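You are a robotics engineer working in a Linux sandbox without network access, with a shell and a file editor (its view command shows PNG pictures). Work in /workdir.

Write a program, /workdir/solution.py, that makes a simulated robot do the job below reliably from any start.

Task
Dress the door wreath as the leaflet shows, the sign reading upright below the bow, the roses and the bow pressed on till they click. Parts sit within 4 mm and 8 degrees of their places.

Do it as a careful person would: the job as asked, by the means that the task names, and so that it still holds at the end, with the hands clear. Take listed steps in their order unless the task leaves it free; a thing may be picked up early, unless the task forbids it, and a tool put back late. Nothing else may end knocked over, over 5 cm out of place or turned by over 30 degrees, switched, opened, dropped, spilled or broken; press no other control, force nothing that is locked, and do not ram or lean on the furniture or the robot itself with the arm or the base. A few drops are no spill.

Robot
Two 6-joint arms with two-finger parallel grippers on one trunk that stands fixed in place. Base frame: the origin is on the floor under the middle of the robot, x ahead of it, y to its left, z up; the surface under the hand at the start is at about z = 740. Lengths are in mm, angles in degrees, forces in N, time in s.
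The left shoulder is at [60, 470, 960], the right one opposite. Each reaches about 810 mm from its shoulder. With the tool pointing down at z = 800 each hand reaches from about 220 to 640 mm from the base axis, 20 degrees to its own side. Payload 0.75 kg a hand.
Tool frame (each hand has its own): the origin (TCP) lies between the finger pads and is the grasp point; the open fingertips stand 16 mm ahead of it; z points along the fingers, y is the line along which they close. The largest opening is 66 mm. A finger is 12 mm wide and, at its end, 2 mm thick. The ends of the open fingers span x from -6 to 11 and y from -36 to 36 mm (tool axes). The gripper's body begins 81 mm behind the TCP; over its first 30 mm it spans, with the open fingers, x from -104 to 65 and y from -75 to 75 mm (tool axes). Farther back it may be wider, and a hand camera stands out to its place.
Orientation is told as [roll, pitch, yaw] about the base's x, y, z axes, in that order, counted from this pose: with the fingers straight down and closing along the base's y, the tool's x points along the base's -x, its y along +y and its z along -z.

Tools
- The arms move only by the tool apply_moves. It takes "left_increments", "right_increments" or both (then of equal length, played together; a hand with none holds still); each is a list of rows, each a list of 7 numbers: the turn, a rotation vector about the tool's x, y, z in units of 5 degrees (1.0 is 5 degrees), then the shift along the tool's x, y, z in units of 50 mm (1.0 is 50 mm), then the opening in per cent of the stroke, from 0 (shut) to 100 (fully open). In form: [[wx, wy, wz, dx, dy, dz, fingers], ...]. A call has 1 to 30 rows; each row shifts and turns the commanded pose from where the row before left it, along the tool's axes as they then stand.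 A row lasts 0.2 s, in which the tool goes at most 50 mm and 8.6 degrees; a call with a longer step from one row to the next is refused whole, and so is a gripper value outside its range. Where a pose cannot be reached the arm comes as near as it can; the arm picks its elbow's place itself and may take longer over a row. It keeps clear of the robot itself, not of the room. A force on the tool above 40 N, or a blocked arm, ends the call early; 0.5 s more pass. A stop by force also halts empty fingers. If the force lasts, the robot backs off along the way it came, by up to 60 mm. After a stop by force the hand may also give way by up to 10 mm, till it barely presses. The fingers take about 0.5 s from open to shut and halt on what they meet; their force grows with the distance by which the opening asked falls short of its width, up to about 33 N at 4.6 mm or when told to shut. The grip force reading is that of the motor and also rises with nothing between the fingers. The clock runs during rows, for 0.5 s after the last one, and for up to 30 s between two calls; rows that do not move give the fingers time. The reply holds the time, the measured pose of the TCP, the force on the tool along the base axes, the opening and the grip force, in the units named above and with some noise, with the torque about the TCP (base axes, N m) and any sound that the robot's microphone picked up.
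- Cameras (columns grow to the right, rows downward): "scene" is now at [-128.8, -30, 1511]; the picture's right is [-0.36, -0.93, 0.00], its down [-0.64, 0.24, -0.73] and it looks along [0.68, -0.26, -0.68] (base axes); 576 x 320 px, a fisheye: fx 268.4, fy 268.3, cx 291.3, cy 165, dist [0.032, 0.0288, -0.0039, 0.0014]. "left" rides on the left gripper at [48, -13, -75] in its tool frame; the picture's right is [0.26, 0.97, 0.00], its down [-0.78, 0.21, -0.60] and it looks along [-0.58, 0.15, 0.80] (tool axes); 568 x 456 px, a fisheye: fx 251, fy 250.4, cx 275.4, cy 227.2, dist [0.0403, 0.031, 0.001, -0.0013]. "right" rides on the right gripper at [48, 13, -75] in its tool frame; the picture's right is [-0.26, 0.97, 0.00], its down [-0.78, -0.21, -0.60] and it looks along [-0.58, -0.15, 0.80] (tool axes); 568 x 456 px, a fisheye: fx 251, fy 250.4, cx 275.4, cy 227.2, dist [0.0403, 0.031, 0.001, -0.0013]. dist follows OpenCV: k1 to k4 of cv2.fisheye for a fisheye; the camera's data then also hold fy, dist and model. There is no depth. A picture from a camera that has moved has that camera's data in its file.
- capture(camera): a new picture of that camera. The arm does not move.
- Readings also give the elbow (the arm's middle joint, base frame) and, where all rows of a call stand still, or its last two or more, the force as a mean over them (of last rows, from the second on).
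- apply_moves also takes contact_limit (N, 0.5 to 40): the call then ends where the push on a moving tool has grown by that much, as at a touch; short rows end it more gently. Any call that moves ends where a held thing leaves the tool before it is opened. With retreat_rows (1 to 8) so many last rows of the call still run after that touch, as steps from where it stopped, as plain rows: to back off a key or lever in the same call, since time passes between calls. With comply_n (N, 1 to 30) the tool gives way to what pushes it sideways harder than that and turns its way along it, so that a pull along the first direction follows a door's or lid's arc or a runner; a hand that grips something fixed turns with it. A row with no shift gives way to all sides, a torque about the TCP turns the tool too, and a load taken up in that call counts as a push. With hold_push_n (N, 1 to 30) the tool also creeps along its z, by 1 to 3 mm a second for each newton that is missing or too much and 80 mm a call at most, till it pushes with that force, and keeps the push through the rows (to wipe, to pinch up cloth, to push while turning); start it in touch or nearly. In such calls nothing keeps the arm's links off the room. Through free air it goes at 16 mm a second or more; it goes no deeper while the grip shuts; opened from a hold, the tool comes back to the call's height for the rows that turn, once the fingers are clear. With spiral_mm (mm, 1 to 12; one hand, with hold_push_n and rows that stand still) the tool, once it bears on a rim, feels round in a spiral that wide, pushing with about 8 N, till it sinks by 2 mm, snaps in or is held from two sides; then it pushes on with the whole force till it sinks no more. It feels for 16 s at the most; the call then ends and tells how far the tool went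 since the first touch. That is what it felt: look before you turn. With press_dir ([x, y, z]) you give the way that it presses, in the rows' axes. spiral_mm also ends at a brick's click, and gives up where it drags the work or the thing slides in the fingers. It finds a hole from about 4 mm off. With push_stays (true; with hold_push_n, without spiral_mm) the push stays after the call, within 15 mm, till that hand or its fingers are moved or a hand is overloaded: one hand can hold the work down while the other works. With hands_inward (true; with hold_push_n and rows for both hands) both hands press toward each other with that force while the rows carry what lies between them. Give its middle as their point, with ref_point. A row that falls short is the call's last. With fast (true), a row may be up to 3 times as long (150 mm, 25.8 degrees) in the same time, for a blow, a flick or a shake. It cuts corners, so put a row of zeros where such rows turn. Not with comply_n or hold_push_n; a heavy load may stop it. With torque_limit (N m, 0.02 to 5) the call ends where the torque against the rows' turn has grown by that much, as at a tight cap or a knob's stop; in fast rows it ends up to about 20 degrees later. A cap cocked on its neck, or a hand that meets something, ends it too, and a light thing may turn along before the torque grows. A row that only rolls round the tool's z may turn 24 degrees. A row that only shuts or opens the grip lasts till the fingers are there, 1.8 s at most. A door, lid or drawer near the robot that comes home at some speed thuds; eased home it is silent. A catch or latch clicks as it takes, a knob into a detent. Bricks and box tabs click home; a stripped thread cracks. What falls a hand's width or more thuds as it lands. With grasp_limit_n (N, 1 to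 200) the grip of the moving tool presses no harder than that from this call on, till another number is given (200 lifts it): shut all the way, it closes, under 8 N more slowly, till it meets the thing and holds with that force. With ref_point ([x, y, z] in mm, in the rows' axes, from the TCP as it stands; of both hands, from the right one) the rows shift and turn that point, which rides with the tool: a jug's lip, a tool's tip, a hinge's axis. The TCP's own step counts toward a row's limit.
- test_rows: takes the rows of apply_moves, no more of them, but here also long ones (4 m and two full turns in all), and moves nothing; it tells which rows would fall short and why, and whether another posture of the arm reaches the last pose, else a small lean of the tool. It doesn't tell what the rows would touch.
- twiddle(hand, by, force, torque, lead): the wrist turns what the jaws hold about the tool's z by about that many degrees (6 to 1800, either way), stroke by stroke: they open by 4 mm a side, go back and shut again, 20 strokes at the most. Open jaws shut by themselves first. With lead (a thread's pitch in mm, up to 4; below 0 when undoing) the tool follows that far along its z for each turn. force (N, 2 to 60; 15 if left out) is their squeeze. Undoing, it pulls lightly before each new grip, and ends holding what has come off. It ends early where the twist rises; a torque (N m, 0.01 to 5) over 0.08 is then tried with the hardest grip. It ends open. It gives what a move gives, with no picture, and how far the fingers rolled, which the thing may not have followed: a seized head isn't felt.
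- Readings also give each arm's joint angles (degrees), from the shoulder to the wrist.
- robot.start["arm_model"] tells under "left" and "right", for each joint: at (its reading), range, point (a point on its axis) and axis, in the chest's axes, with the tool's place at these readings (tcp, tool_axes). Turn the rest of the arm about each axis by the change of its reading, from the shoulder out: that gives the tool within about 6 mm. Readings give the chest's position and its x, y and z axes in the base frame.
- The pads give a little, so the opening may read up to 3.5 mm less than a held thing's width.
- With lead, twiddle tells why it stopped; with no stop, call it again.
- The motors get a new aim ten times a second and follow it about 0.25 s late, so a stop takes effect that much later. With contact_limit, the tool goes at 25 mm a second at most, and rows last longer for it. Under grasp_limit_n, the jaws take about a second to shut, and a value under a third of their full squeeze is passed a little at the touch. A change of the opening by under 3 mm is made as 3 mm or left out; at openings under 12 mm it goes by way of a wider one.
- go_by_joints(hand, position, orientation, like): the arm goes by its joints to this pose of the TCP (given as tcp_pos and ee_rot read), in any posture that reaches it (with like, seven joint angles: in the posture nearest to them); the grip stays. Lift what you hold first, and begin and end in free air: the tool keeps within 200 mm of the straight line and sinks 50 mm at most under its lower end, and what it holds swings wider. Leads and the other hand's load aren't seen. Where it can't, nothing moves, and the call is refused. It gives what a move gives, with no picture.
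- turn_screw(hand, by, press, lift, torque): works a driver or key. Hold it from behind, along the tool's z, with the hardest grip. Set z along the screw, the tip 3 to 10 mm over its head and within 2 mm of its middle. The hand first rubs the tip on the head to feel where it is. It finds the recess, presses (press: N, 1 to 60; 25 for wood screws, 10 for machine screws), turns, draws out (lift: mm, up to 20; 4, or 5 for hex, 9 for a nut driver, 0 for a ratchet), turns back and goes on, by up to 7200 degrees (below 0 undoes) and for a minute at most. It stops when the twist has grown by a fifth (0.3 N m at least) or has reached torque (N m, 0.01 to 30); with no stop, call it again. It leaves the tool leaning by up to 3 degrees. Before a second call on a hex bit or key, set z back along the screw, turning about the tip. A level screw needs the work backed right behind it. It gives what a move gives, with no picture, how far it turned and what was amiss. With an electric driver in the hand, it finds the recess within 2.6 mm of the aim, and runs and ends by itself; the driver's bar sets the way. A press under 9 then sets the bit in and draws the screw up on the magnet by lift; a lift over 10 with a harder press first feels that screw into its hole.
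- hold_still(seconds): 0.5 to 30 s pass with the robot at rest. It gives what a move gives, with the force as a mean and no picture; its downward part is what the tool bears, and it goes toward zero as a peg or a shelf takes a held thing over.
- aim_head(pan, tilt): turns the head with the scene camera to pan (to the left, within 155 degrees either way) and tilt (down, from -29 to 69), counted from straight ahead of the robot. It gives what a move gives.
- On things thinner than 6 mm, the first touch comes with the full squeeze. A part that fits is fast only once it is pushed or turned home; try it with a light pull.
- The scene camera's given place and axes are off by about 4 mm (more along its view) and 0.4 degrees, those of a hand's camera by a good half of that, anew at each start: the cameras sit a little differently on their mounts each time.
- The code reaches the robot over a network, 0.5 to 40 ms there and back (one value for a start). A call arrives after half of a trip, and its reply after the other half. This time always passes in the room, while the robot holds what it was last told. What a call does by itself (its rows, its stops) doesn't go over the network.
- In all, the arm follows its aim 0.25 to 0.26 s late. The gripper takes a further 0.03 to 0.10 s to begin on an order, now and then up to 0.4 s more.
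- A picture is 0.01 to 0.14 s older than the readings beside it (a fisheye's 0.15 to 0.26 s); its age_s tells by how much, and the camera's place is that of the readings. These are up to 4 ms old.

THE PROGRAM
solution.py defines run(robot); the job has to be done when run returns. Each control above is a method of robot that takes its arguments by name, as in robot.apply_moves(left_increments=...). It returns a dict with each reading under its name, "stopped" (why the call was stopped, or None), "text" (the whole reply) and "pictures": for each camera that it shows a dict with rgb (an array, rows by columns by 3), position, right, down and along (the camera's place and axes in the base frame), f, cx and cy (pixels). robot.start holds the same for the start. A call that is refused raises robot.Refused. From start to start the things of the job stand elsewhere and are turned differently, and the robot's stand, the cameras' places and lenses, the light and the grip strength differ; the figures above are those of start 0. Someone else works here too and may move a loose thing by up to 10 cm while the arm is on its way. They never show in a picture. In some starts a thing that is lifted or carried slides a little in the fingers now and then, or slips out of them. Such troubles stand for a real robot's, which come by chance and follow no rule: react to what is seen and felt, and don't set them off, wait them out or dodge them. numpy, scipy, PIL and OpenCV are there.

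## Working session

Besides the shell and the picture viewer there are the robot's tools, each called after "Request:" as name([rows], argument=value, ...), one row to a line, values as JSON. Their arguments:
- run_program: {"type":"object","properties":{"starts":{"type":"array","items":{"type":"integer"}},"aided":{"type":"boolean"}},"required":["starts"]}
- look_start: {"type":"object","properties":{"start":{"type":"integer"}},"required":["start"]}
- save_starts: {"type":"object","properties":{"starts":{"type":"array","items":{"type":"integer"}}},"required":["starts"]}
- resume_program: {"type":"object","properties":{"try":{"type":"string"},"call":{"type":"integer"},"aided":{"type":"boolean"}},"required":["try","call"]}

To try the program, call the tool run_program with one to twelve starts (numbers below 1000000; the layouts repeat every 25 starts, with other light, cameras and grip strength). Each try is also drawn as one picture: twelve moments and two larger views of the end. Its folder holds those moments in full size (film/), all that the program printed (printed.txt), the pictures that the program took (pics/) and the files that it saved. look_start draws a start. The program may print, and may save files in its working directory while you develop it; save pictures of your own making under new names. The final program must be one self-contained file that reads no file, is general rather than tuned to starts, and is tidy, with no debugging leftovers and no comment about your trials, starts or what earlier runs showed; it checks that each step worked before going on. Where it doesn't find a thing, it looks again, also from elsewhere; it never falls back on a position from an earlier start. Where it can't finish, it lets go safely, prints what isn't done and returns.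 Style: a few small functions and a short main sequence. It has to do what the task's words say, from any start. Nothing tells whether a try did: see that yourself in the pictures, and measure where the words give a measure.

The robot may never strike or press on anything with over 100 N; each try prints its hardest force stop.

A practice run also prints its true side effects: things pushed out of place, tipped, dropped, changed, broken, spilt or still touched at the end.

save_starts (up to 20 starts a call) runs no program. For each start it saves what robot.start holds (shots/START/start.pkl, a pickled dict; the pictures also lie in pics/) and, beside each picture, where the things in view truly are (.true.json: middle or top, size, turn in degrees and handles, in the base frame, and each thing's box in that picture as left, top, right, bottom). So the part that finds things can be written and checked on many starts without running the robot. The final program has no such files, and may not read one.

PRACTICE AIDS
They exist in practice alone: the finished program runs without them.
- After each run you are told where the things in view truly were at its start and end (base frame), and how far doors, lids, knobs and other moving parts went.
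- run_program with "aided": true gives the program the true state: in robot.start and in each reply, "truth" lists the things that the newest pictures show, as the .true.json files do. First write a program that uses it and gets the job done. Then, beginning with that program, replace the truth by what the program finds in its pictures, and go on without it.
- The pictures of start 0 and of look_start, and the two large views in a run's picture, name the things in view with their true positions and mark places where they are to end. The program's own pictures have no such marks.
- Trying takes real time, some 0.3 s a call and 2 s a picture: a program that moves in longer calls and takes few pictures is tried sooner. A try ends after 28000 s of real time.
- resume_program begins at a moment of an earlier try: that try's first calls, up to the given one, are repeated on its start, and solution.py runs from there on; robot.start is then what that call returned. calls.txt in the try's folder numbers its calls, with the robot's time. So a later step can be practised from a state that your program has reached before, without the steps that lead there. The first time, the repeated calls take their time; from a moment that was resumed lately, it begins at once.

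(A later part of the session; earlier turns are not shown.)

```bash
cd /workdir/dev; cat src/e_ring.py src/f_find.py src/g_plan.py
```

```text
# -------------------------------------------------------------------- ring

ERROR_SIGMA = [1.5, 1, 1, 3, 2, 3, 2, 2, 2, 0.3, 0.3, 0.3, 0.3, 0.3, 0.3]
LEAVES = (69, 112, 135, 168, 192, 223, 237, 258, 292)  # bearings from the top peg at which the vine's rim has a leaf
GAPS = (2, 124, 159, 178, 203, 215, 245, 249, 272, 283, 302, 313, 325, 347, 357)  # and at which it has none


def ring_centre(views, near, half):
    """Middle of the best ring of leaves on the table, and how much of it shows."""
    places = grid([*near[:2], 770], half)
    green, = overhead(views, places, greenness)
    score = around(green, 122, 78) - 0.5 * around(green, 55)
    return peak(places + (DISC - 770) * UP, score)


def spot_pegs(view, near):
    """Bearings and pixels of the white peg discs, found without trusting the camera's pose."""
    centre = ring_centre([view], near, 190)[0] + UP
    places = grid(centre, 150, 1.5)
    white, clear = (sample(image, view.project(places)) for image in (view.colour.min(2), view.clear))
    spots = (blur(white, 3) - blur(white, 9)) * (blur(clear, 4) > 0.97) * (abs(norm(places - centre) - 100) < 18)
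    peaks = places[(spots == cv2.dilate(spots, np.ones((21, 21)))) & (spots > 0.45 * spots.max())]
    angles = bearing(peaks - centre)
    regular = abs(wrap(angles - peg_phase(angles), 45)) < 9
    return angles[regular], view.project(peaks[regular])


def peg_phase(angles):
    return np.degrees(np.angle(np.exp(8j * np.radians(angles)).sum())) / 8


def top_first(views, ring):
    """The bare ring's pose with x toward its top peg, where its uneven leaves clearly tell which that is.

    The pegs look alike, but each takes only its own kind of part."""
    turns = ring @ turn("z", 45 * np.arange(8))
    green, = overhead(views, apply(turns, 118 * heading(LEAVES + GAPS) - 3 * UP), greenness)
    scores = green[:, :len(LEAVES)].mean(1) - green[:, len(LEAVES):].mean(1)
    TRACE("top", scores.round(2).tolist())
    return turns[scores.argmax()] if scores.max() - np.sort(scores)[-2] > 0.2 else ring


def calibrate(arm, views, near):
    """The arm's errors and the bare ring's pose that agree best with the views, and each view's agreement."""
    spots = [spot_pegs(view, near) for view in views]
    yaw = peg_phase(np.concatenate([angles for angles, _ in spots]))
    sigma, solids = np.r_[6, 6, 10, ERROR_SIGMA], [solid + peg for peg in PEGS for solid in peg_solids()]

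    def ring(x):
        return shift(near + [x[0], x[1], 0]) @ turn("z", yaw + x[2])

    def place(x, view):
        return inverse(arm.eye(view.joints, x[3:])) @ ring(x)

    def cost(x):
        misses = [view.lens(apply(place(x, view), PEGS[np.rint((angles - yaw) / 45).astype(int) % 8] + UP)) - pixels
                  for view, (angles, pixels) in zip(views, spots)]
        return np.r_[np.concatenate(misses).ravel() / 2, x / sigma]

    x = least_squares(cost, least_squares(cost, 0 * sigma, loss="soft_l1").x, loss="cauchy").x
    x, _ = fit(views, solids, whiteness, place, sigma, (4, 3, 2, 2), x)
    return x[3:], ring(x), [fit([view], solids, whiteness, lambda _, v: place(x, v), [1], [2])[1] for view in views]


def viewpoint(arm, target, azimuth, tilt, distance, sight=(-0.33, 0.1, 0.94), lowest=855):
    """A reachable tool pose from which the hand camera sees a target along a line of sight, or None."""
    pose = leaning([0, 0, 0], azimuth, tilt)
    ray = pose[:3, :3] @ (np.array(sight) * [1, -arm.side, 1])
    poses = shift(target - np.outer(distance + np.arange(0, 250, 10), ray) - pose[:3, :3] @ arm.mount[:3, 3]) @ pose
    return next(iter(poses[(poses[:, 2, 3] >= lowest) & (arm.margin(poses) > 0)]), None)


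def ring_views(arm, centre):
    """Pictures of the ring from postures that differ enough to tell the joints' errors apart."""
    views, toward = [], bearing(centre - arm.shoulder)
    for swing, tilt, spin, aside, distance in [(0, 10, 0, 0, 300), (-45, 20, -10, -40, 220), (-35, 35, 25, 30, 180),
                                               (0, 35, -30, 0, 170), (35, 35, -20, -30, 180), (45, 20, 10, 40, 220),
                                               (25, 5, 20, 0, 200), (-25, 5, -20, 0, 200), (0, 25, 0, 0, 150)]:
        for short in range(0, 200, 30):
            target = centre + aside * heading(toward + 90) - short * heading(toward)
            pose = viewpoint(arm, target, toward + swing, tilt, distance)
            if pose is not None and arm.margin(pose @ turn("z", spin)) > 0:
                arm.travel(pose @ turn("z", spin))
                views.append(arm.look())
                break
    return views


def views_of(arm, targets, distance, **sight):
    """A picture of each (target, swing, tilt); the hand swings less, or stays short of it, where it must."""
    views = []
    for target, swing, tilt in targets:
        toward = bearing(target - arm.shoulder)
        poses = (viewpoint(arm, target - short * heading(toward), toward + swing * share, tilt + 12 * (1 - share), distance, **sight)
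                 for short in range(0, 200, 25) for share in (1, 0.6))
        pose = next((pose for pose in poses if pose is not None), None)
        if pose is not None:
            arm.travel(pose)
            views.append(arm.look())
    if not views:
        raise Trouble(f"the {arm.name} hand cannot look there")
    return views


def survey_views(arm, middle):
    """Pictures of the arm's half of the table, taken past the finger tips."""
    stops = [(-140, 420, 5), (110, 400, 15), (110, 220, 15), (-140, 230, 5), (-120, 30, 10), (80, 30, 20)]
    return views_of(arm, [(middle + [x, -arm.side * y, 0], 0, tilt) for x, y, tilt in stops], 290, sight=(-0.12, 0, 1))


def close_views(arm, target, distance=150):
    return views_of(arm, [(target, swing, tilt) for swing, tilt in ((-40, 20), (40, 20), (0, 5))], distance)


# ----------------------------------------------------------- finding the parts

BOARD_HALF = np.array([180, 400])
SURE, LIKELY, FAINT = 0.42, 0.3, 0.25  # scores of a fit or a sighting


def tilt_of(pose):
    return arccos(pose[..., 2, 2])


def yaw_of(pose):
    return bearing(pose[..., :2, 0] + pose[..., 1::-1, 1] * [1, -1])


def levelled(pose, point=(0, 0, 0)):
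    """The pose set upright about one of its points."""
    return shift(apply(pose, point)) @ turn("z", yaw_of(pose)) @ shift(-np.array(point))


def find_board(views, near):
    places = grid([*near[:2], BOARD], (330, 560))
    wood, = overhead(views, places, warmth)
    yaw, middle, _ = best((yaw, *peak(places, oblong(wood, BOARD_HALF, yaw) - 0.6 * oblong(wood, BOARD_HALF + 30, yaw)))
                          for yaw in range(-15, 16, 3))
    top = box(*np.outer(BOARD_HALF, (-1, 1)), (0,))
    return refine(views, [top], warmth, shift(middle) @ turn("z", yaw), [6, 6, 0.01, 0.01, 0.01, 2], (10, 6, 4))[0]


def floor(board, points):
    return np.where((abs(apply(inverse(board), points)[..., :2]) < BOARD_HALF).all(-1), BOARD, TABLE)


def fitted(kind, views, pose, reaches=(6, 4, 3, 3), spread=6):
    """The pose of a part, refined from a guess, and how well it fits."""
    lean = 1 if kind.clicks and tilt_of(pose) < 10 else 5
    return refine(views, kind.solids, kind.feature, pose, [spread] * 3 + [lean, lean, 1.6 * spread], reaches,
                  shift(middle_of(kind, pose)))


def squeezed(kind, held, grasp):
    """A part's pose in the tool's frame once the pads have closed on it: midway between them and square to them."""
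    pinch, along = apply(held, kind.pinch * UP), held[:3, :3] @ np.cross(UP, grasp[:3, 1])
    square = along * [1, 0, 1]
    return shift(pinch * [1, 0, 1], np.degrees(np.cross(along, square / norm(square)))) @ shift(-pinch) @ held


def in_hand(glances, kind, grasped):
    """The pose of a held part in the tool's frame. All glances come from one side, so it stays close to the grasp."""
    sigma = np.array([1.1, 0.7, 1.1, *((0.7, 2, 0.7) if kind is SIGN else (3, 0.8, 3))]) / np.sqrt(len(glances))
    pose, score = refine(glances, kind.solids, kind.feature, grasped, sigma, frame=shift(apply(grasped, kind.pinch * UP)))
    TRACE("in_hand", kind.name, round(score, 2), (pose - grasped)[:3, 3], rotvec(pose @ inverse(grasped)), draw=(glances[-1:], kind, pose))
    return pose


def right_way_up(views, sign):
    """The sign's pose with the bulk of its lettering, the small letters, in its lower half."""
    writing, = overhead(views, apply(sign, grid([0, 0, 4.5], (14, 70), 1)), ink)
    return sign if writing[:10].mean() > writing[-10:].mean() else sign @ turn("z", 180)


def unlikeliness(kind, pose, views, board):
    """What counts against a pose: that it is tipped, sunk into the table or afloat, or upside down with no green stem showing."""
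    points = apply(pose, np.concatenate(kind.solids))
    stem = overhead(views, apply(pose, lathe([(5, 1)], 8))[None], greenness).mean() if tilt_of(pose) > 120 else 0.4
    return 0.03 * (tilt_of(pose) > 25) + 0.15 * ramp(abs((points[:, 2] - floor(board, points)).min()), 8, 23) + 0.2 * (0.4 - stem)


def search(kind, views, middle):
    """Fits of a part in all the ways in which it may lie around a point."""
    for attitudes in kind.rests:
        rough = [fitted(kind, views, pose, (12, 8, 4)) for pose in shift(middle) @ attitudes @ shift(-np.array(kind.middle))]
        for (pose, _), nudge in product(sorted(rough, key=lambda found: -found[1])[:3], 7 * np.r_[np.eye(3), -np.eye(3), [[0, 0, 0]]]):
            yield fitted(kind, views, shift(nudge) @ pose, (8, 5, 3, 3))


def recognise(kind, views, near, board):
    """The pose of the part of this kind near a place, and how well it fits the close views."""
    levels = [grid(near + rise * UP, 2 * kind.radius + 30) for rise in (-9, -3, 3, 9, 17, 25)]
    middle, clue = best(peak(places, kind.score(*overhead(views, places, *kind.clues)) - ramp(norm(places - near), 20, 120))
                        for places in levels)
    tries = []
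    for nudge in (0, *(14 * heading(np.array([180, 270, 90, 0])) + 8 * UP)):
        tries += search(kind, views, middle + nudge)
        pose, score = max(tries, key=lambda found: found[1] - unlikeliness(kind, found[0], views, board))
        if score > SURE:
            break
    if kind.clicks and tilt_of(pose) < (15 if kind is BOW else 30):
        pose, score = fitted(kind, views, levelled(pose, kind.middle))
    return right_way_up(views, pose) if kind is SIGN else pose, min(score - unlikeliness(kind, pose, views, board), clue)


def spot(views, region, weight, missing, known):
    """(kind, rough pose, score) of what looks like the missing parts; the places of other parts count less."""
    sightings, known = [], list(known)
    for kind in filter(missing.get, (RED, ROSETTE, LOOP, SIGN, BOW, WHITE)):
        places = region + (kind.middle[2] - 2 + 10 * (kind is SIGN)) * UP
        score = weight(kind, places) * kind.score(*overhead(views, places, *kind.clues))
        for other, pose in known:
            taken = gaps(places, cylinders([(other, pose)])) < 15
            score = np.where(taken, 0 if other is kind else np.minimum(score, FAINT + 0.05 * score), score)
        for count in range(missing[kind] + 2):
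            place, value = peak(places, score)
            score = score * (norm(places - place) > 1.5 * kind.radius)
            sightings.append((kind, shift(place - kind.middle), value if count < missing[kind] else min(value, SURE)))
        known += [(kind, pose) for other, pose, value in sightings if other is kind and value > SURE]
    return [sighting for sighting in sightings if sighting[2] > FAINT]


# ---------------------------------------------------------------- planning

SPINS, TILTS, HOVER = np.arange(0, 360, 6), np.arange(-140, 141, 5), 32
EASY, FAIR, HARD = 3, 8, 16  # bounds of strain
ON_ITS_SIDE = turn("y", [78, 86])  # as far as one grasp can right a rose that lies on its face
ON_AN_EDGE = (*ON_ITS_SIDE, *turn("x", [75, -75, 83, -83]), turn("y", -70))  # from these the bow falls toward its stem


def grasps(kind):
    """Tool poses in a part's frame, by the direction and the amount of the hand's lean."""
    points = np.c_[5 + 0.12 * np.clip(TILTS, -45, 45) * (not kind.depth), 0 * TILTS, 16 - kind.depth + 0 * TILTS]
    return leaning(kind.pinch * UP, SPINS[:, None], TILTS) @ shift(-points)


def hovering(tool):
    """A tool pose raised within the plane between the fingers, so that they pass a part on both sides."""
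    way = UP - tool[..., 2:3, 1] * tool[..., :3, 1]
    return shift(HOVER * way / way[..., 2:]) @ tool


def opening(kind):
    return min(kind.width + (14 if kind.grip < 10 else 20), 66)


def hand_points(width):
    """Points that outline the fingers, the camera and the gripper's body."""
    rim = [(x, y, z) for x in (-104, -60, -20, 20, 65) for y in range(-75, 76, 25) for z in (-81, -111)
           if abs(y) == 75 or x in (-104, 65) or z == -81]
    return np.concatenate(finger_solids(width, 4)[:2] + [box((24, 34), (-width / 2 - 23, width / 2 + 23), (-54,)), rim])


def strain(bench, arm, kind, poses, obstacles):
    """How awkward each tool pose is; infinite where it is out of reach or the hand would hit something."""
    margin, down = np.zeros(poses.shape[:-2]), poses[..., 2, 2] < -0.5
    margin[down] = np.minimum(arm.margin(poses[down]), arm.margin(hovering(poses[down])) + 3)
    cost, near = np.full(margin.shape, np.inf), margin > 0.5
    points, q = apply(poses[near], hand_points(opening(kind))), arm.solve(poses[near])
    gap = np.full(len(points), 30.0)
    for x, y, radius, top in obstacles:
        gap = np.minimum(gap, np.maximum(np.hypot(points[..., 0] - x, points[..., 1] - y) - radius, points[..., 2] - top).min(1))
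    low = (points[..., 2] - floor(bench.board, points)).min(1)
    x, y, z = np.moveaxis(apply(inverse(bench.board), points), -1, 0)
    beyond = np.maximum(np.minimum(x - 190 - z / 3, 330 - abs(y)), np.minimum(y - 430, 70 - z)).max(1, initial=0)
    tried = sum(4 * (norm((poses[near] - pose)[:, :3, 3]) < 40) * (norm((poses[near] - pose)[:, :3, :3].reshape(-1, 9)) < 0.6)
                for pose in bench.failed)
    cost[near] = (tried + 4 * np.exp(-margin[near] / 8) + 8 * np.exp(-margin[near] / 1.5) + np.exp(-(q[:, 4] - 12) / 12)
                  + (q[:, 3] / 110) ** 2 + (q[:, 5] / 160) ** 2 + np.minimum(beyond / 15, 3)
                  + np.where((gap > -1) & (low > -1), 6 * np.exp(-gap / 4) + 2 * np.exp(-low / 3), np.inf))
    return cost


def table(bench, arm, kind, pose):
    """Strain of every grasp of a part at a pose."""
    cost, allowed = np.full((len(SPINS), len(TILTS)), np.inf), np.isin(SPINS, kind.spins)
    cost[allowed] = strain(bench, arm, kind, pose @ grasps(kind)[allowed], bench.obstacles(kind, pose))
    return cost + ((TILTS - 30) / 70) ** 2


def onward(bench, arm, kind, goal):
    """Strain of every grasp at a goal, with the part in whichever of its like turns is easiest."""
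    cost = table(bench, arm, kind, goal)
    return np.min([np.roll(cost, angle // 6, 0) for angle in range(0, 360, kind.period)], 0)


def plays(bench, kind, pose):
    """(pose, cost) of the ways in which the fingers may come at a part: askew where it gives, higher where it lies flat."""
    pose = levelled(pose) if tilt_of(pose) < 7 else pose
    pose = lifted(pose, max(0, floor(bench.board, pose[:3, 3]) + 1 + 1.2 * kind.depth - apply(pose, kind.pinch * UP)[2]))
    angles = range(-kind.play, kind.play + 1, 10)
    return [(pose @ shift((kind.grip - max(a, 0) / 7) * UP, [0, a, b]) @ shift(-kind.grip * UP), (a * a + b * b) / 150)
            for a in angles for b in angles]


def distrust(reach, grasp):
    """Extra strain of taking a part straight to its seat where the fingers came at it much askew."""
    return HARD * (norm(rotvec(inverse(reach) @ grasp)) > 16)


def best_grasp(bench, kind, pose, goals):
    """(arm, tool pose in the part's frame, grasp, strain) of the easiest way to take a part to one of the (goal, cost)."""
    options = [(None, None, None, np.inf)]
    for arm in bench.arms:
        takings = [(inverse(pose) @ aim, table(bench, arm, kind, aim) + extra) for aim, extra in plays(bench, kind, pose)]
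        if min(cost.min() for _, cost in takings) < np.inf:
            first, *others = [onward(bench, arm, kind, goal) + extra for goal, extra in goals]
            for askew, cost in takings:
                cost += np.min([first + distrust(askew, np.eye(4)), *others], 0)
                grasp = grasps(kind).reshape(-1, 4, 4)[cost.argmin()]
                options.append((arm, askew @ grasp, grasp, cost.min()))
    return min(options, key=lambda option: option[-1])


def best_goal(bench, arm, goals):
    """(index, turn about its axis, strain) of the goal that is easiest for the part as it lies in the fingers."""
    turns = turn("z", np.arange(0, 360, arm.load.period))
    costs = np.array([strain(bench, arm, arm.load, goal @ turns @ inverse(arm.held), bench.obstacles(arm.load, goal)) + extra
                      for goal, extra in goals])
    index, like = np.unravel_index(costs.argmin(), costs.shape)
    return index, turns[like], costs.min()


def resting_places(bench, kind, attitude, near, count, keep_off=()):
    """Poses on free patches of the board near a place, for a part in an attitude and turned in various ways."""
    places = grid([20, 0, 0], BOARD_HALF - kind.radius // 2 - [40, 20], 15).reshape(-1, 3)
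    places, centre, poses = apply(bench.board, places), bench.ring[:3, 3] - (DISC - BOARD) * UP, []
    places = np.array([*places[norm(places - centre) > 100]] + [centre] * (kind is ROSETTE))
    obstacles = np.array([*bench.obstacles(kind, attitude, np.inf), *keep_off, *bench.blocked])
    lowest = apply(attitude, np.concatenate(kind.solids))[:, 2].min()
    centred = shift(-middle_of(kind, attitude) * [1, 1, 0] - lowest * UP) @ attitude
    for turned in turn("z", np.arange(0, 360 if tilt_of(attitude) > 10 else kind.period, 30)) @ centred:
        room = np.min([gaps(places + [x, y, 0], obstacles) - radius for x, y, radius, _ in cylinders([(kind, turned)])], 0)
        cost = np.where(room > 8, norm(places - near) - 3 * np.minimum(room, 30), np.inf)
        for _ in range(count):
            if np.isfinite(cost.min()):
                poses.append(shift(places[cost.argmin()]) @ turned)
                cost[norm(places - places[cost.argmin()]) < 80] = np.inf
    return poses


def stopovers(bench, kind, attitude, pose, seat):
    """(resting place, cost of going on from there to a seat), near the middle and near the part's present pose."""
    bringing = [onward(bench, arm, kind, seat) for arm in bench.arms]
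    nears = np.array([330, seat[1, 3] / 3, BOARD]), pose[:3, 3] * [0.8, 1, 1]
    return [(place, 2 + min(HARD, *((table(bench, arm, kind, place) + cost).min() for arm, cost in zip(bench.arms, bringing))))
            for near in nears for place in resting_places(bench, kind, attitude, near, 3)]
```

```bash
cd /workdir/dev; cat src/h_bench.py; cat src/x_log.py
```

```text
# --------------------------------------------------------------- the work bench

BOARD_PINS = [(x, y) for x in (-130, -45, 40) for y in (-190, -275, -360)] + [(133, -297)]
BATTENS = [(x, y) for x in range(-140, -89, 10) for y in (205, 325)]


class Bench:
    """What is known of the board, the ring, the parts on it and the loose parts."""

    def __init__(self, robot):
        self.robot, self.arms = robot, [Arm(robot, "right"), Arm(robot, "left")]
        self.board, self.ring, self.placed, self.sightings = None, None, [], []
        self.blocked, self.failed, self.misses = [], [], 0  # resting places, grasps and aims that did not work
        self.released = {}  # where a part of each kind last left the fingers

    def nearest_arm(self, place):
        return min(self.arms, key=lambda arm: norm(arm.shoulder - place))

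    def use(self, arm):
        """Send the other arm out of this one's way."""
        for other in self.arms:
            if other is not arm:
                other.home()
        return arm

    def seat(self, kind, pegs):
        return self.ring @ seat_on_ring(kind, pegs)

    def missing(self, kind):
        return len(kind.seats) - sum(other is kind for other, _ in self.placed)

    def pinned(self, pegs):
        """Whether something has clicked onto these pegs."""
        return any(kind.clicks and others[0] in pegs for kind, others in self.placed)

    def overhangs(self):
        """Whether the ring lies so far over the board's near edge that a press would tip it."""
        return (inverse(self.board) @ self.ring)[0, 3] < -92

    def on_ring(self):
        return [(kind, self.seat(kind, pegs)) for kind, pegs in self.placed]

    def candidates(self, kind):
        """(rough pose, score) of what looks like a loose part of a kind, the surest first."""
        return sorted(((pose, score) for other, pose, score in self.sightings if other is kind), key=lambda found: -found[1])

    def loose(self):
        return [(kind, pose) for kind in LEAFLET_ORDER for pose, score in self.candidates(kind)[:self.missing(kind)] if score > SURE]

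    def forget(self, kind, pose):
        self.sightings = [seen for seen in self.sightings if not same_part(kind, pose, *seen[:2])]

    def take(self, kind, pose):
        """A part has been picked up, from the table or off the ring."""
        self.forget(kind, pose)
        self.placed = [entry for entry, part in zip(self.placed, self.on_ring()) if not same_part(kind, pose, *part)]

    def obstacles(self, kind, pose, within=200):
        """Cylinders around all else that stands near a part."""
        others = [part for part in self.loose() + self.on_ring() if not same_part(kind, pose, *part)]
        fixed = [(self.ring, PEGS, 3, PEG_TOP), (self.board, np.array(BOARD_PINS + BATTENS) @ np.eye(2, 3), 3, BOARD + 8)]
        fixed += [(self.ring, 100 * heading(np.arange(0, 360, 15)), 22, DISC - 4)] * (kind is not VINE)
        rows = np.concatenate([cylinders(others)] + [[[x, y, radius, top] for x, y, _ in apply(frame, points)]
                                                     for frame, points, radius, top in fixed])
        return rows[norm(rows[:, :2] - pose[:2, 3]) < within]

    def plausibility(self, kind, places):
        """Less than one on the ring and beyond the board's left, near and far edges, where other things are."""
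        x, y, _ = np.moveaxis(apply(inverse(self.board), places), -1, 0)
        on_ring = abs(norm((places - self.ring[:3, 3])[..., :2]) - 100) < 45
        return np.where(on_ring | (x > 190) & (y > -230) | (y > 420) | (x < -190), 0.45 if kind is ROSETTE else 0.5, 1)

    def note(self, arm, views):
        """Take in what an arm's survey shows."""
        self.follow_ring(views, whole=True)
        region = grid(self.board[:3, 3] + [30, -270 * arm.side, 0], (300, 380))
        found = spot(views, region, self.plausibility, {kind: self.missing(kind) for kind in LEAFLET_ORDER}, self.on_ring())
        self.sightings = found + [(kind, pose, score) for kind, pose, score in self.sightings
                                  if arm.side * (pose[1, 3] - self.board[1, 3]) > 40
                                  and not any(same_part(kind, pose, *seen[:2]) for seen in found)]
        TRACE("note", arm.name, [(k.name[:3], *middle_of(k, p)[:2].round().astype(int).tolist(), round(float(s), 2)) for k, p, s in found if s > SURE])

    def survey(self, arm, attempt=0):
        middle = self.board[:3, 3] + 10 * UP + 40 * min(attempt, 1) * heading(140 * attempt)
        self.note(arm, survey_views(self.use(arm), middle))

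    def marks(self):
        """Solids on the ring, and the feature of each; of the loop only the eye stays put."""
        covered = {peg for _, pegs in self.placed for peg in pegs}
        marks = [(solid + PEGS[peg], whiteness) for peg in range(8) if peg not in covered for solid in PEG.solids]
        return tuple(zip(*marks, *((apply(seat_on_ring(kind, pegs), solid), kind.feature) for kind, pegs in self.placed
                                   for solid in kind.solids[:1 if kind is LOOP else None])))

    def follow_ring(self, views, whole=False):
        """Fit the ring's pose to the views and tell whether it fits; views of the whole ring also show where it has gone."""
        marks = self.marks()

        def tried(place, yaw):
            return refine(views, *marks, shift([*place[:2], DISC]) @ turn("z", yaw), [5, 5, 1, 0.3, 0.3, 3], (12, 8, 5, 3, 3))

        pose, score = tried(self.ring[:3, 3], yaw_of(self.ring))
        if whole and score < SURE:
            place = ring_centre(views, self.ring[:3, 3], 150)[0]
            pose, score = best([(pose, score + 0.03)] + [tried(place, yaw_of(self.ring) + angle) for angle in range(-21, 22, 7)])
        TRACE("ring", round(score, 2), pose[:3, 3], round(yaw_of(pose), 1), (pose - self.ring)[:3, 3], ring=pose, draw=(views[-1:], marks[0], pose))
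        if score > LIKELY:
            self.ring = top_first(views, pose) if whole and not self.placed else pose
        return score > LIKELY

    def find_ring(self, arm):
        if not self.follow_ring(close_views(arm, self.ring[:3, 3], 230), whole=True):
            raise Trouble("the ring is not in sight")

    def mask(self, views, kinds):
        """Leave the parts of some kinds that are on the ring out of what the views show."""
        for view, (kind, pose) in product(views, self.on_ring()):
            view.hide(pose, kind.solids * (kind in kinds), 4)

    def inspect(self, kind, guess, least=FAINT):
        """The pose of a part as close views show it near a guess, or None where it fits no better than the least score."""
        near = middle_of(kind, guess)
        views = close_views(self.use(self.nearest_arm(near)), near, 200 if kind is SIGN else 150)
        self.mask(views, [kind])
        pose, score = recognise(kind, views, near, self.board)
        TRACE("inspect", kind.name, round(score, 2), pose[:3, 3], round(tilt_of(pose)), round(yaw_of(pose)), draw=(views, kind, pose), part=(kind, pose))
        self.forget(kind, guess)
        if score > max(least, LIKELY * (self.plausibility(kind, pose[:3, 3]) < 1)):
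            self.forget(kind, pose)
            self.sightings.append((kind, pose, 1))
            return pose


def same_part(kind, pose, other, other_pose):
    return kind.name == other.name and norm((middle_of(kind, pose) - middle_of(other, other_pose))[:2]) < kind.radius + 10


def scene_ring(robot):
    """The ring's middle as the head's camera shows it."""
    for pan, tilt in ((0, 48), (25, 40), (-25, 40)):
        robot.aim_head(pan=pan, tilt=tilt)
        robot.hold_still(seconds=0.5)
        centre, score = ring_centre([View(robot.capture(camera="scene")["pictures"]["scene"])], (490, 0), (250, 350))
        TRACE("scene", centre, score)
        if score > 0.08:
            return centre
    raise Trouble("the ring is not in sight")


def calibrate_arms(bench):
    """Calibrate both arms on the ring and bring them into one frame; all is done anew where the ring has been moved."""
    rings, centre = {}, scene_ring(bench.robot)
    for attempt in range(8):
        arm = next(arm for arm in bench.arms if arm not in rings)
        arm.errors, arm.base = np.zeros(15), np.eye(4)
        views = ring_views(arm, centre)
        arm.home()
        errors, ring, scores = calibrate(arm, views, centre)
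        before, centre = centre, scene_ring(bench.robot)
        TRACE("calibrate", arm.name, errors, np.round(scores, 2), ring[:3, 3])
        if norm(centre - before) > 8:
            rings = {}
        elif min(scores) > 0.3 - 0.07 * attempt:
            arm.errors, rings[arm] = errors, ring
        if len(rings) == 2:
            right, left = bench.arms
            pegs_apart = np.rint((yaw_of(rings[left]) - yaw_of(rings[right])) / 45)
            bench.ring, left.base = rings[right], rings[right] @ turn("z", 45 * pegs_apart) @ inverse(rings[left])
            return
    raise Trouble("the arms could not be calibrated on the ring")


def get_bearings(bench):
    """Calibrate the arms and survey the table; tells whether that worked."""
    try:
        for arm in bench.arms:
            arm.home()
        calibrate_arms(bench)
        views = {arm: survey_views(bench.use(arm), bench.ring[:3, 3] - 15 * UP) for arm in bench.arms}
    except Trouble as trouble:
        print(f"Looking round failed: {trouble}.")
        return False
    bench.board = find_board(sum(views.values(), []), bench.ring[:3, 3])
    TRACE("board", bench.board[:3, 3], yaw_of(bench.board))
    for arm in bench.arms:
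        bench.note(arm, views[arm])
    return True




# ---- development logging
import pickle, time, traceback, os
LOG=[]; KEEP={}; STATE={'n':0,'truth':[],'img':0,'t0':time.time(),'caps':0}
np.set_printoptions(precision=1,suppress=True,linewidth=250,legacy='1.25') if np.__version__[0]=='2' else np.set_printoptions(precision=1,suppress=True,linewidth=250)
def say(*a): print(f'[{STATE["n"]}]',*a,file=open('notes.txt','a'))
KN={'red rose head':RED,'white rose head':WHITE,'leaf rosette':ROSETTE,'gold bow':BOW,'hanging loop':LOOP,'welcome sign':SIGN}
def tpose(t):
    k=KN[t['name']]; off={BOW:[12,0,0],LOOP:[-31.5,0,0],ROSETTE:[0,4.2,0]}.get(k,[0,0,0]); z=t['foot_top_z'][0]
    return shift([*t['centre'][:2],z])@turn('z',t['yaw']+90)@shift(off)
def crop(view,c,half,solids=(),n=240):
    eye=view.pose[:3,3]; d=np.asarray(c,float)-eye; D=norm(d); d/=D
    r=np.cross(d,[0,0,1.] if eye[2]>300 else [-.7,0,-.7]); r/=norm(r); u=np.cross(r,d); a=np.linspace(-half,half,n)
    uv=view.project(c+a[None,:,None]*r-a[:,None,None]*u).astype(np.float32)
    im=cv2.remap((np.clip(view.colour,0,1)*255).astype(np.uint8),uv,None,cv2.INTER_CUBIC)
    if len(solids):
        P,N,_=outline(view.project,solids,4.0); ok=sample(view.clear,view.project(P))[0]>.9; Q=P-eye; Q=Q*(D/np.maximum(Q@d,1e-3))[:,None]
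        for x,y in zip((Q@r)[ok],(Q@u)[ok]):
            if abs(x)<half and abs(y)<half: cv2.circle(im,(int(round((x+half)/(2*half)*(n-1))),int(round((half-y)/(2*half)*(n-1)))),1,(0,255,255),-1)
    return im
def TRACE(*a,draw=None,ring=None,part=None,look=None,pegs=None,only=True,bench=None):
  if bench: KEEP["bench"]=bench
  if not only: return
  try:
    a=[round(float(x),2) if isinstance(x,(float,np.floating)) else x for x in a]; T=STATE['truth']
    if look is not None and T:
        STATE['spy'].capture(camera=look.name); T=STATE['truth']; R=STATE.get('ring'); b=KEEP['bench']
        if R is not None:
            seat=R@turn('z',45*np.rint((yaw_of(b.ring)-yaw_of(R))/45))@seat_on_ring(look.load,pegs); c=[t for t in T if KN.get(t['name']) is look.load and t['foot_top_z'][0]>790]
            if c: t=min(c,key=lambda t:norm(tpose(t)[:2,3]-seat[:2,3])); a+=['TRUE',(tpose(t)-seat)[:3,3],'tilt',t['tilt'],'yaw',round(wrap(t['yaw']+90-yaw_of(seat),look.load.period))]
    if ring is not None and STATE.get('ring') is not None: a+=['ringerr',(ring-STATE['ring'])[:2,3],round(wrap(yaw_of(ring)-yaw_of(STATE['ring']),45),1)]
    if part is not None:
        c=[t for t in T if KN.get(t['name']) is part[0]]
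        if c: t=min(c,key=lambda t:norm(tpose(t)[:3,3]-part[1][:3,3])); a+=['parterr',(part[1]-tpose(t))[:3,3],'T',t['tilt'],'yaw',round(wrap(yaw_of(part[1])-t['yaw']-90,part[0].period))]
    if draw is not None:
        V,k,P=draw; S=[apply(P,s) for s in getattr(k,'solids',k)]; pts=np.concatenate(S); c=(pts.min(0)+pts.max(0))/2; half=max(50,1.15*norm(pts-c).max())
        os.makedirs('draw',exist_ok=True)
        for v in V[:3]:
            STATE['img']+=1; im=crop(v,c,half,S); cv2.putText(im,f'{STATE["img"]} {a[0]}',(2,12),0,.45,(255,255,0),1); cv2.imwrite(f'draw/{STATE["img"]}.jpg',im[...,::-1])
        a+=[f'#{STATE["img"]}']
    say(*a)
    if a[0]=='TROUBLE': print(STATE['n'],a[1])
  except Exception: say('trace failed',a,traceback.format_exc()[-300:])
class Spy:
    def __init__(s,robot): s.r=robot; s.start=robot.start; s.Refused=robot.Refused
    def __getattr__(s,name):
        def call(**kw):
            assert STATE['n']<KEEP.get('limit',2700),'too many calls'
            r=getattr(s.r,name)(**kw); STATE['n']+=1
            if name=='capture':
                STATE['caps']+=1; STATE['truth']=r.get('truth',[])
                for t in STATE['truth']:
                    if 'vine' in t['name']: STATE['ring']=shift([*t['centre'][:2],DISC])@turn('z',t['yaw']+90)
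            h=[l for l in r['text'].split('\n') if 'heard' in l]
            if h or r['stopped']: say('   >>',h,r['stopped'])
            LOG.append((name,kw,{k:v for k,v in r.items() if k!='pictures'})); return r
        return call
main=run
def run(robot):
    spy=STATE['spy']=Spy(robot); t=time.time()
    try: main(spy)
    except Exception: say(traceback.format_exc()); print(traceback.format_exc()[-600:])
    finally:
        say('real time',time.time()-t,'cpu',time.process_time(),'pictures',STATE['caps'])
        pickle.dump(LOG,open('log.pkl','wb'))
        if 'bench' in KEEP: pickle.dump({a.name:(a.errors,a.base,a.mount) for a in KEEP['bench'].arms},open('cal.pkl','wb'))
```

```bash
cd /workdir/dev; cat src/i_moves.py
```

```text
# ---------------------------------------------------------------- handling

SEARCH = [(-1, 0), (-3, 0), (1, 0), (-1, 2), (-1, 0), (-1, -2)]  # mm along and across the line of sight


def grab(arm, kind, tool):
    """Come down from above a tool pose and close the fingers on a part; the loop's wire is only hemmed in."""
    tips = (5, 0, 16)
    arm.settle(hovering(tool), tips, 1.5, 4)
    arm.line(tool, 10, free=False)
    arm.settle(tool, tips, 1.4, 3 if kind.width > 40 else 1.5)
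    arm.fingers(kind.width * (kind is WIRE), grasp_limit_n=20 if kind in (SIGN, PEG, LEAF) else 40)
    TRACE("grab", kind.name, arm.width, apply(arm.tool(), tips) - apply(tool, tips), arm.joints)
    if abs(arm.width - kind.width) > 3 + kind.width / 10:
        raise Trouble(f"the fingers did not close on the {kind.name} as they should")


def release(arm, kind):
    """Open the fingers, only a little over a flat part, and rise clear of what they held."""
    arm.fingers(min(arm.width + (14 if kind.clicks else 7), 66))
    arm.load = None
    arm.line(arm.raised(hovering(arm.tool()), 0), 10)
    arm.fingers(opening(kind))


def pick(bench, arm, kind, pose, reach, grasp):
    """Take a loose part; reach is the tool's pose in the part's frame, grasp what it is once the part has straightened."""
    bench.failed.append(pose @ reach)
    bench.use(arm).fingers(opening(kind))
    arm.travel(hovering(pose @ reach))
    view = arm.look()
    seen, score = refine([view], kind.solids, kind.feature, pose, [2, 2, 1, 1, 1, 2], (12, 8, 5, 3), shift(middle_of(kind, pose)))
    TRACE("last look", kind.name, round(score, 2), (seen - pose)[:3, 3], draw=([view], kind, seen), part=(kind, seen))
    if score < FAINT:
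        raise Trouble(f"the {kind.name} is no longer where it was")
    grab(arm, kind, seen @ reach)
    bench.take(kind, pose)
    arm.load, arm.origin, arm.glances, arm.clicked = kind, seen, [], False
    arm.held = arm.grasped = squeezed(kind, inverse(arm.tool()) @ seen, grasp)
    arm.line(arm.raised(arm.tool(), arm.tool()[2, 3] + HOVER), 10, free=False)
    arm.look()
    bench.failed.pop()


def steer(arm, goal, within=0.8):
    """Bring the held part to a pose through free air."""
    arm.line(goal @ inverse(arm.held), 10)
    arm.settle(goal @ inverse(arm.held), arm.held[:3, 3], within, 2.5 * within)


def above(arm, goal):
    """How far the held part is above a pose."""
    return (arm.tool() @ arm.held - goal)[2, 3]


def sink(arm, goal):
    """Lower the held part toward a pose; how far it stays above it."""
    arm.line(goal @ inverse(arm.held), 5, free=False)
    return above(arm, goal)


def set_down(bench, arm, goal):
    """Put the held part down; a place at which something is in the way is not tried again."""
    kind = arm.load
    bench.blocked.append([*middle_of(kind, goal)[:2], 30, DISC])
    arm.travel(lifted(goal, HOVER + 15) @ inverse(arm.held))
    arm.look()
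    steer(arm, lifted(goal, 8), 1.5)
    if sink(arm, lifted(goal, -1)) < 1.5:
        sink(arm, lifted(goal, -3))
    release(arm, kind)
    bench.blocked.pop()
    bench.sightings.append((kind, goal, 1))


def press_home(arm, seat):
    """Feel for the hole where the part sits on the tip, then press harder and harder till it clicks; stop where it has missed."""
    if above(arm, seat) > 5:
        arm.seek()
    found = arm.tool()
    TRACE("seek", arm.clicked, (arm.tool() @ arm.held - seat)[:3, 3])
    with suppress(Trouble):
        for force in (13, 18, 23, 28):
            if not arm.clicked and -6 - force / 10 < above(arm, seat) < 6.5:
                arm.press(found, force)
                TRACE("press", force, arm.clicked, (arm.tool() @ arm.held - seat)[:3, 3])
        arm.follow([arm.joints], free=False)
    return arm.clicked


def slide_home(arm, seat):
    """Lower a part that is on its peg's tip; where it catches on the peg's shoulder, feel for the way on."""
    if arm.load is not SIGN:
        sink(arm, lifted(seat, -0.5))
    for _ in range(3):
        TRACE("slide", (arm.tool() @ arm.held - seat)[:3, 3])
        if above(arm, seat) > 3.5:
            arm.seek()


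def approach(bench, arm, local):
    """Go above a tool pose that is given in the ring's frame; a view from there, to which the ring has been fitted."""
    for again in (False, True):
        arm.travel(arm.raised(bench.ring @ local))
        view = arm.look()
        if bench.follow_ring([view]) or again:
            return view
        bench.find_ring(arm)


def thread(bench, arm, pegs, like):
    """Lower the held part onto its pegs. After a miss, aim a little to one side; the loop and the bow need a new grasp then."""
    kind = arm.load
    local, tips = seat_on_ring(kind, pegs) @ like, PEG_TOP - DISC - 11.5 * kind.clicks
    for _ in range(1 if kind in (LOOP, BOW) else 3):
        view = approach(bench, arm, local @ inverse(arm.held))
        steer(arm, lifted(bench.ring @ local, tips + 9), 2)
        bench.follow_ring([view, arm.look()])
        sight = turn("z", bearing((bench.ring @ local - view.pose)[:3, 3]))
        seat = shift(apply(sight, (*SEARCH[bench.misses % len(SEARCH)], 0))) @ bench.ring @ local
        steer(arm, lifted(seat, tips + 5))
        TRACE("hover", (arm.tool() @ arm.held - seat)[:3, 3], arm.joints.round(), look=arm, pegs=pegs)
        lag = sink(arm, lifted(seat, tips - 9.5))
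        TRACE("sink", lag)
        if press_home(arm, seat) if kind.clicks else lag < 5.5:
            bench.misses = 0
            return kind.clicks or slide_home(arm, seat)
        bench.misses += 1
        arm.line(lifted(arm.tool(), tips + 9 - above(arm, seat)), 5, free=False)
    raise Trouble(f"the {kind.name} would not go onto its peg")


def put_back(bench, arm):
    """Set the held part down on a free patch, upright if the arm can, or else where it came from."""
    arm.line(arm.raised(arm.tool()), 15, free=False)
    goals = [(arm.origin, 8)] + [(pose, extra) for attitude, extra in ((LOBES.get(arm.load, np.eye(4)), 0), (arm.tool() @ arm.held, 5))
                                 for pose in resting_places(bench, arm.load, attitude, arm.shoulder * [7, 0.5, 0.8], 4)]
    index, like, cost = best_goal(bench, arm, goals)
    TRACE("put back", index, round(cost, 1), goals[index][0][:3, 3])
    set_down(bench, arm, goals[index][0] @ like)


def let_go(bench):
    """Set down what a hand still holds, open the fingers and raise the hands."""
    for arm in bench.arms:
        if arm.load and not arm.holds():
            x, y, _ = middle_of(arm.load, arm.tool() @ arm.held)
            bench.released[arm.load] = [shift(np.array([x, y, DISC]) - arm.load.middle)]
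        for _ in range(3):
            if arm.holds() and not arm.clicked:
                with suppress(Trouble):
                    put_back(bench, arm)
        arm.load = None
        with suppress(Trouble):
            arm.fingers(min(arm.width + 20, 66))
            arm.travel(arm.raised(arm.tool()))


def carry(bench, kind, pose, goal_lists):
    """Pick a part up for one of the (goal, cost); later lists of them count only while the earlier ones are a strain.

    The arm, the index of the goal that suits the part as it lies in the fingers, the goal, and the part's turn there."""
    goals, cost, goal_lists = [], np.inf, filter(None, goal_lists)
    for more in goal_lists:
        goals += more
        arm, reach, grasp, cost = best_grasp(bench, kind, pose, goals)
        TRACE("plan", kind.name, len(goals), arm and arm.name, round(cost, 1))
        if cost < FAIR:
            break
    if cost == np.inf:
        raise Trouble(f"the {kind.name} is out of reach")
    pick(bench, arm, kind, pose, reach, grasp)
    goals[0] = goals[0][0], goals[0][1] + distrust(reach, grasp)
    for more in chain([[]], goal_lists):
        goals += more
        index, like, cost = best_goal(bench, arm, goals)
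        TRACE("goal", index, round(cost, 1))
        if cost < 1.5 * FAIR:
            break
    if cost == np.inf:
        raise Trouble(f"the {kind.name} lies badly in the fingers")
    return arm, index, goals[index][0], like


def move_aside(bench, kind, pose, attitudes, keep_off=(), frame=np.eye(4)):
    """Take a part by a hold in some frame and put it on a free patch, in the first of some attitudes that is easy; where it went."""
    near = bench.nearest_arm(pose[:3, 3]).shoulder * [7, 0.5, 0.8]
    places = ([(goal, 0) for goal in resting_places(bench, kind, attitude @ frame, near, 4, keep_off)] for attitude in attitudes)
    arm, _, goal, like = carry(bench, kind, pose @ frame, places)
    set_down(bench, arm, goal @ like)
    return goal @ inverse(frame)


def move_by_lobe(bench, lobe, pose):
    """Move the tipped bow to where its knot is easier to get at; where it went."""
    places = stopovers(bench, BOW, pose, pose, bench.seat(BOW, *BOW.seats))
    arm, index, goal, _ = carry(bench, lobe, pose @ LOBES[lobe], [[(place @ LOBES[lobe], cost) for place, cost in places]])
    set_down(bench, arm, goal)
    return places[index][0]


def spin_bow(bench, pose, angle):
    """Spin the bow on its stem by up to an angle: the shut fingers push a lobe or a tail, low down, as far as the arm reaches."""
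    arm, tips = bench.use(bench.nearest_arm(pose[:3, 3])), np.array([5, 0, 16])
    sweeps = yaw_of(pose) + np.sign(angle) * np.add.outer((36, 131), np.linspace(0, abs(angle) + 13, 8))
    arc = min(apply(pose, 10 * UP) + 35 * heading(sweeps), key=lambda arc: norm(arc - arm.shoulder).mean())
    paths = leaning(arc, bearing(arc[0] - arm.shoulder), np.arange(20, 60, 5)[:, None]) @ shift(-tips)
    costs = np.maximum.accumulate(strain(bench, arm, PEG, paths, bench.obstacles(BOW, pose)), 1)
    easiest = np.minimum(costs, 2 * HARD).sum(1).argmin()
    path = paths[easiest][costs[easiest] < np.inf]
    TRACE("spin", angle, costs[easiest], easiest)
    if len(path) < 3:
        raise Trouble("the bow is out of reach")
    arm.fingers(0)
    arm.travel(hovering(path[0]))
    arm.settle(hovering(path[0]), tips, 1.5, 4)
    arm.line(path[0], 10, free=False)
    arm.settle(path[0], tips, 2, 2)
    arm.follow(arm.solve(path[1:]), 5, free=False)
    arm.line(path[-1] @ shift([0, 0, -45]), 10)
    arm.fingers(opening(BOW))
    return pose


def preparation(bench, pose):
    """The step that makes the bow's knot easier to get at, or None where it is best taken as it lies."""
    if tilt_of(pose) > 100:
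        return partial(move_aside, bench, STEM, pose, ON_AN_EDGE, frame=STEM_FRAME)
    arm, foot = bench.nearest_arm(pose[:3, 3]), shift(pose[:3, 3])
    takings = {kind: min(table(bench, arm, kind, aim).min() + extra for aim, extra in plays(bench, kind, pose @ frame))
               for kind, frame in {BOW: np.eye(4), **LOBES}.items()}
    steps = [(takings[BOW], None)] + [(takings[lobe] + FAIR, partial(move_by_lobe, bench, lobe, pose)) for lobe in LOBES]
    for angle in (-75, -60, -45, -30, 30, 45, 60, 75):
        spun = table(bench, arm, BOW, foot @ turn("z", angle) @ inverse(foot) @ pose).min()
        steps.append((spun + (EASY if tilt_of(pose) < 10 else HARD), partial(spin_bow, bench, pose, angle)))
    TRACE("within grasp", np.array([step[0] for step in steps]))
    return min(steps, key=lambda step: step[0])[1]


def within_grasp(bench, pose):
    """The bow's pose once a hand can get at its knot: it may have to be turned over, spun round or moved by a lobe first."""
    for _ in range(3):
        step = pose is not None and preparation(bench, pose)
        if not step:
            break
        pose = bench.inspect(BOW, step())
    return pose


def take_hold(bench, holds, motion=np.eye(4)):
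    """Close the fingers on the easiest of some (kind, pose) on the ring, in a way that also suits it after a motion."""
    moved = copy(bench)
    moved.ring = motion @ bench.ring
    costs = [[table(bench, arm, kind, pose) + table(moved, arm, kind, motion @ pose) for kind, pose in holds] for arm in bench.arms]
    side, hold, spin, tilt = np.unravel_index(np.argmin(costs), np.shape(costs))
    arm, (kind, pose) = bench.arms[side], holds[hold]
    TRACE("take hold", kind.name, motion[:3, 3], arm.name, hold, np.min(costs))
    if np.min(costs) > 2 * HARD:
        raise Trouble(f"the {kind.name} on the ring is out of reach")
    planned, local = bench.ring, inverse(bench.ring) @ pose @ grasps(kind)[spin, tilt]
    bench.failed.append(bench.ring @ local)
    bench.use(arm).fingers(opening(kind))
    approach(bench, arm, local)
    if norm((bench.ring - planned)[:3, 3]) > 12:
        raise Trouble("the ring has been moved")
    arm.line(hovering(bench.ring @ local))
    grab(arm, kind, bench.ring @ local)
    bench.failed.pop()
    return arm, kind


def twist(bench, kind, pegs, angle):
    """Turn a part on its peg back by the angle that it is off."""
    others = copy(bench)
    others.placed = [entry for entry in bench.placed if entry != (kind, pegs)]
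    arm, handle = take_hold(others, handles(kind, bench.seat(kind, pegs) @ turn("z", angle), bench.pinned(pegs)))
    bench.ring, seat = others.ring, others.seat(kind, pegs)
    arm.line(seat @ turn("z", -angle) @ inverse(seat) @ arm.tool(), 5, free=False)
    release(arm, handle)


def slide_ring(bench, holds, motion):
    """Move the ring on the board by one of some (kind, pose) on it."""
    arm, handle = take_hold(bench, holds, motion)
    arm.line(motion @ arm.tool(), 6, free=False)
    bench.ring = motion @ bench.ring
    release(arm, handle)
    bench.find_ring(arm)


def turn_ring(bench):
    """Turn the bare ring by its vine till its top is the far side."""
    for _ in range(8):
        try:
            bench.find_ring(bench.use(bench.nearest_arm(bench.ring[:3, 3])))
            angle = np.clip(wrap(yaw_of(bench.board) - yaw_of(bench.ring)), -50, 50)
            if abs(angle) < 15:
                return
            holds = [(VINE, bench.ring @ turn("z", 45 * peg + 22.5) @ shift(PEGS[0])) for peg in range(8)]
            slide_ring(bench, holds, bench.ring @ turn("z", angle) @ inverse(bench.ring))
        except Trouble as trouble:
            TRACE("TROUBLE", trouble)
            let_go(bench)


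def best_pull(bench, toward, reluctance):
    """(peg, step, cylinders swept, loose parts in the way, gain) of the pull that brings the ring nearest to a place."""
    pulls, centre = [(None, None, None, [], 12)], bench.ring[:3, 3]
    for peg, length in product(range(8), range(15, 140, 5)):
        step = length * heading(yaw_of(bench.ring) + 45 * peg)
        sweep = np.array([[*(centre + share * step)[:2], 126, DISC] for share in (0.4, 0.7, 1)])
        x, y, _ = apply(inverse(bench.board), centre + step)
        blockers = [part for part in bench.loose() if (gaps(cylinders([part]), sweep) < cylinders([part])[:, 2]).any()]
        if x > -75 and abs(y) < 58 and SIGN not in (kind for kind, _ in blockers):
            gain = norm(centre[:2] - toward) - norm((centre + step)[:2] - toward) + 300 * bench.overhangs()
            pulls.append((peg, step, sweep, blockers, gain - reluctance * len(blockers)))
    return best(pulls)


def draw_ring(bench, toward, reluctance=40):
    """Slide the ring over the free middle of the board toward a place; loose parts in its way are moved first."""
    for _ in range(3):
        peg, step, sweep, blockers, _ = best_pull(bench, toward, reluctance)
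        if peg is None:
            return
        try:
            for kind, guess in blockers:
                pose = bench.inspect(kind, guess)
                if pose is not None:
                    move_aside(bench, kind, pose, (np.eye(4), pose), sweep + [0, 0, 20, 0])
            rose = [(kind, bench.seat(kind, pegs)) for kind, pegs in bench.placed if kind.clicks and peg in pegs]
            slide_ring(bench, rose or [(PEG, bench.ring @ shift(PEGS[peg]))], shift(step))
        except Trouble as trouble:
            TRACE("TROUBLE", trouble)
            let_go(bench)
```

```bash
cd /workdir/dev; cat src/j_main.py
```

```text
# ------------------------------------------------------------------ the job

def choices(bench, kind, pegs, attempt):
    """Rough poses of the loose parts of a kind; the nearest to the seat comes first, and another on each new attempt."""
    poses = [pose for other, pose in bench.loose() if other is kind]
    poses.sort(key=lambda pose: norm((pose - bench.seat(kind, pegs))[:3, 3]))
    first = attempt % max(len(poses), 1)
    return poses[first:] + poses[:first]


def find(bench, kind, pegs, attempt):
    """The pose of a loose part of a kind; where a look fails, both hands look from other places and less will do."""
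    likely = [bench.nearest_arm(pose[:3, 3]) for pose in choices(bench, kind, pegs, attempt)[:1]]
    for again, arms in enumerate((likely, bench.arms, bench.arms)):
        for arm in arms:
            bench.survey(arm, attempt + again)
        sure = choices(bench, kind, pegs, attempt)
        faint = [pose for pose, _ in bench.candidates(kind)[len(sure):len(sure) + 2 * again]]
        for guess in bench.released.pop(kind, []) + sure + faint:
            pose = bench.inspect(kind, guess, max(0.36 - 0.03 * (attempt + again), FAINT))
            if pose is not None:
                return pose
    raise Trouble(f"no loose {kind.name} is in sight")


def bring_within_reach(bench, kind, pegs, attempt):
    """Draw the ring toward the arm on the part's side where the seat is a strain for it."""
    for pose in choices(bench, kind, pegs, attempt)[:1]:
        arm = bench.nearest_arm(pose[:3, 3])
        costs = {arm: onward(bench, arm, kind, bench.seat(kind, pegs)).min() for arm in bench.arms}
        TRACE("reach", kind.name, pegs, arm.name, list(costs.values()))
        if costs[arm] > EASY or bench.overhangs():
            draw_ring(bench, (300, -120 * arm.side), 40 if min(costs.values()) < FAIR else 3)


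def deliver(bench, kind, pegs, pose):
    """Take a part to its seat, by way of resting places where one grasp does not do.

    A part creeps round on its peg till another is on it, so it is set straight each time just before."""
    beneath = {BOW: LOOP, RED: ROSETTE}.get(kind)
    for _ in range(4):
        pose = within_grasp(bench, pose) if kind is BOW else pose
        if pose is None or beneath and mount(bench, beneath, pegs) and (beneath, pegs) not in bench.placed:
            break
        seat = bench.seat(kind, pegs)
        attitudes = (np.eye(4), pose) if tilt_of(pose) < 100 else ON_ITS_SIDE
        goal_lists = chain([[(seat, 0)]], (stopovers(bench, kind, attitude, pose, seat) for attitude in attitudes))
        arm, index, goal, like = carry(bench, kind, pose, goal_lists)
        if index == 0:
            thread(bench, arm, pegs, like)
            bench.placed.append((kind, pegs))
            return release(arm, kind)
        set_down(bench, arm, goal @ like)
        pose = bench.inspect(kind, goal @ like)
    raise Trouble(f"the {kind.name} did not get to its peg")


def seen_at_seat(bench, kind, pegs):
    """The pose of a part on its pegs as close views show it, or None; the other hand looks where one fails."""
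    middle = middle_of(kind, bench.seat(kind, pegs))
    for arm in sorted(bench.arms, key=lambda arm: norm(arm.tool()[:3, 3] - middle)):
        views = close_views(bench.use(arm), middle, 200 if kind is SIGN else 150)
        bench.follow_ring(views, whole=True)
        bench.mask(views, [] if kind.clicks else [RED, WHITE, BOW])
        seat = bench.seat(kind, pegs)
        starts = [lifted(seat, 10)] + [seat @ turn("z", angle) for angle in (0, -12, 12, -24, 24)]
        pose, score = best(refine(views, kind.solids, kind.feature, start, [1.5, 1.5, 2, 3, 4, 5]) for start in starts)
        TRACE("check", kind.name, round(score, 2), (inverse(seat) @ pose)[:3, 3], round(tilt_of(pose), 1), round(wrap(yaw_of(inverse(seat) @ pose), kind.period), 1), draw=(views, kind, pose), part=(kind, pose), ring=bench.ring)
        if score > LIKELY:
            return pose


def true_up(bench, kind, pegs):
    """Check a part on the ring: put it on anew where it is not down on its peg, and turn it where it is askew."""
    pinned = bench.pinned(pegs)
    for _ in range(4):
        pose = seen_at_seat(bench, kind, pegs)
        if pose is None:
            bench.placed = [entry for entry in bench.placed if pinned or entry != (kind, pegs)]
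            bench.released[kind] = [bench.seat(kind, pegs)]
            raise Trouble(f"the {kind.name} is not seen at its place")
        error = inverse(bench.seat(kind, pegs)) @ pose
        angle = bearing(middle_of(kind, error)) if kind is LOOP else wrap(yaw_of(error), kind.period)
        if not pinned and (norm(error[:3, 3]) > (7 if kind is LOOP else 5) or tilt_of(error) > {LOOP: 15, SIGN: 3}.get(kind, 7)):
            deliver(bench, kind, pegs, pose)
        elif abs(angle) < (8 if kind.clicks else 6.5 if pinned else 3.5):
            return
        elif kind.clicks:
            break
        else:
            if kind is LOOP and pinned:
                draw_ring(bench, (300, -120 * bench.nearest_arm(pose[:3, 3]).side))
            twist(bench, kind, pegs, angle)
    raise Trouble(f"the {kind.name} does not lie as it should")


def mount(bench, kind, pegs):
    """Fill one seat or check it, starting anew after whatever goes wrong; what is still amiss then, or None."""
    for attempt in range(8):
        try:
            if (kind, pegs) not in bench.placed:
                bring_within_reach(bench, kind, pegs, attempt)
                deliver(bench, kind, pegs, find(bench, kind, pegs, attempt))
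            if kind not in (RED, WHITE):
                true_up(bench, kind, pegs)
            return None
        except Trouble as trouble:
            TRACE("TROUBLE", trouble)
            amiss = str(trouble)
            let_go(bench)
            if attempt > 0 and bench.pinned(pegs):
                break
    return amiss


def dress(bench, amiss):
    """Put the parts on in the leaflet's order; those that can still turn are checked again at the end."""
    turn_ring(bench)
    draw_ring(bench, (330, 0))
    for kind in (*LEAFLET_ORDER, LOOP, ROSETTE):
        for pegs in kind.seats:
            amiss[kind, pegs] = mount(bench, kind, pegs)
            if (kind, pegs) not in bench.placed:
                return


def run(robot):
    bench = Bench(robot)
    TRACE("bench", bench=bench)
    amiss = {(kind, pegs): "not put on" for kind in LEAFLET_ORDER for pegs in kind.seats}
    if any(get_bearings(bench) for _ in range(3)):
        dress(bench, amiss)
    for arm in bench.arms:
        with suppress(Trouble):
            arm.home()
    for (kind, pegs), reason in amiss.items():
        if reason:
            print(f"Not done: the {kind.name} on the {PEG_NAMES[pegs[0]]} peg ({reason}).")
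    if not any(amiss.values()):
        print("The wreath is dressed.")
```

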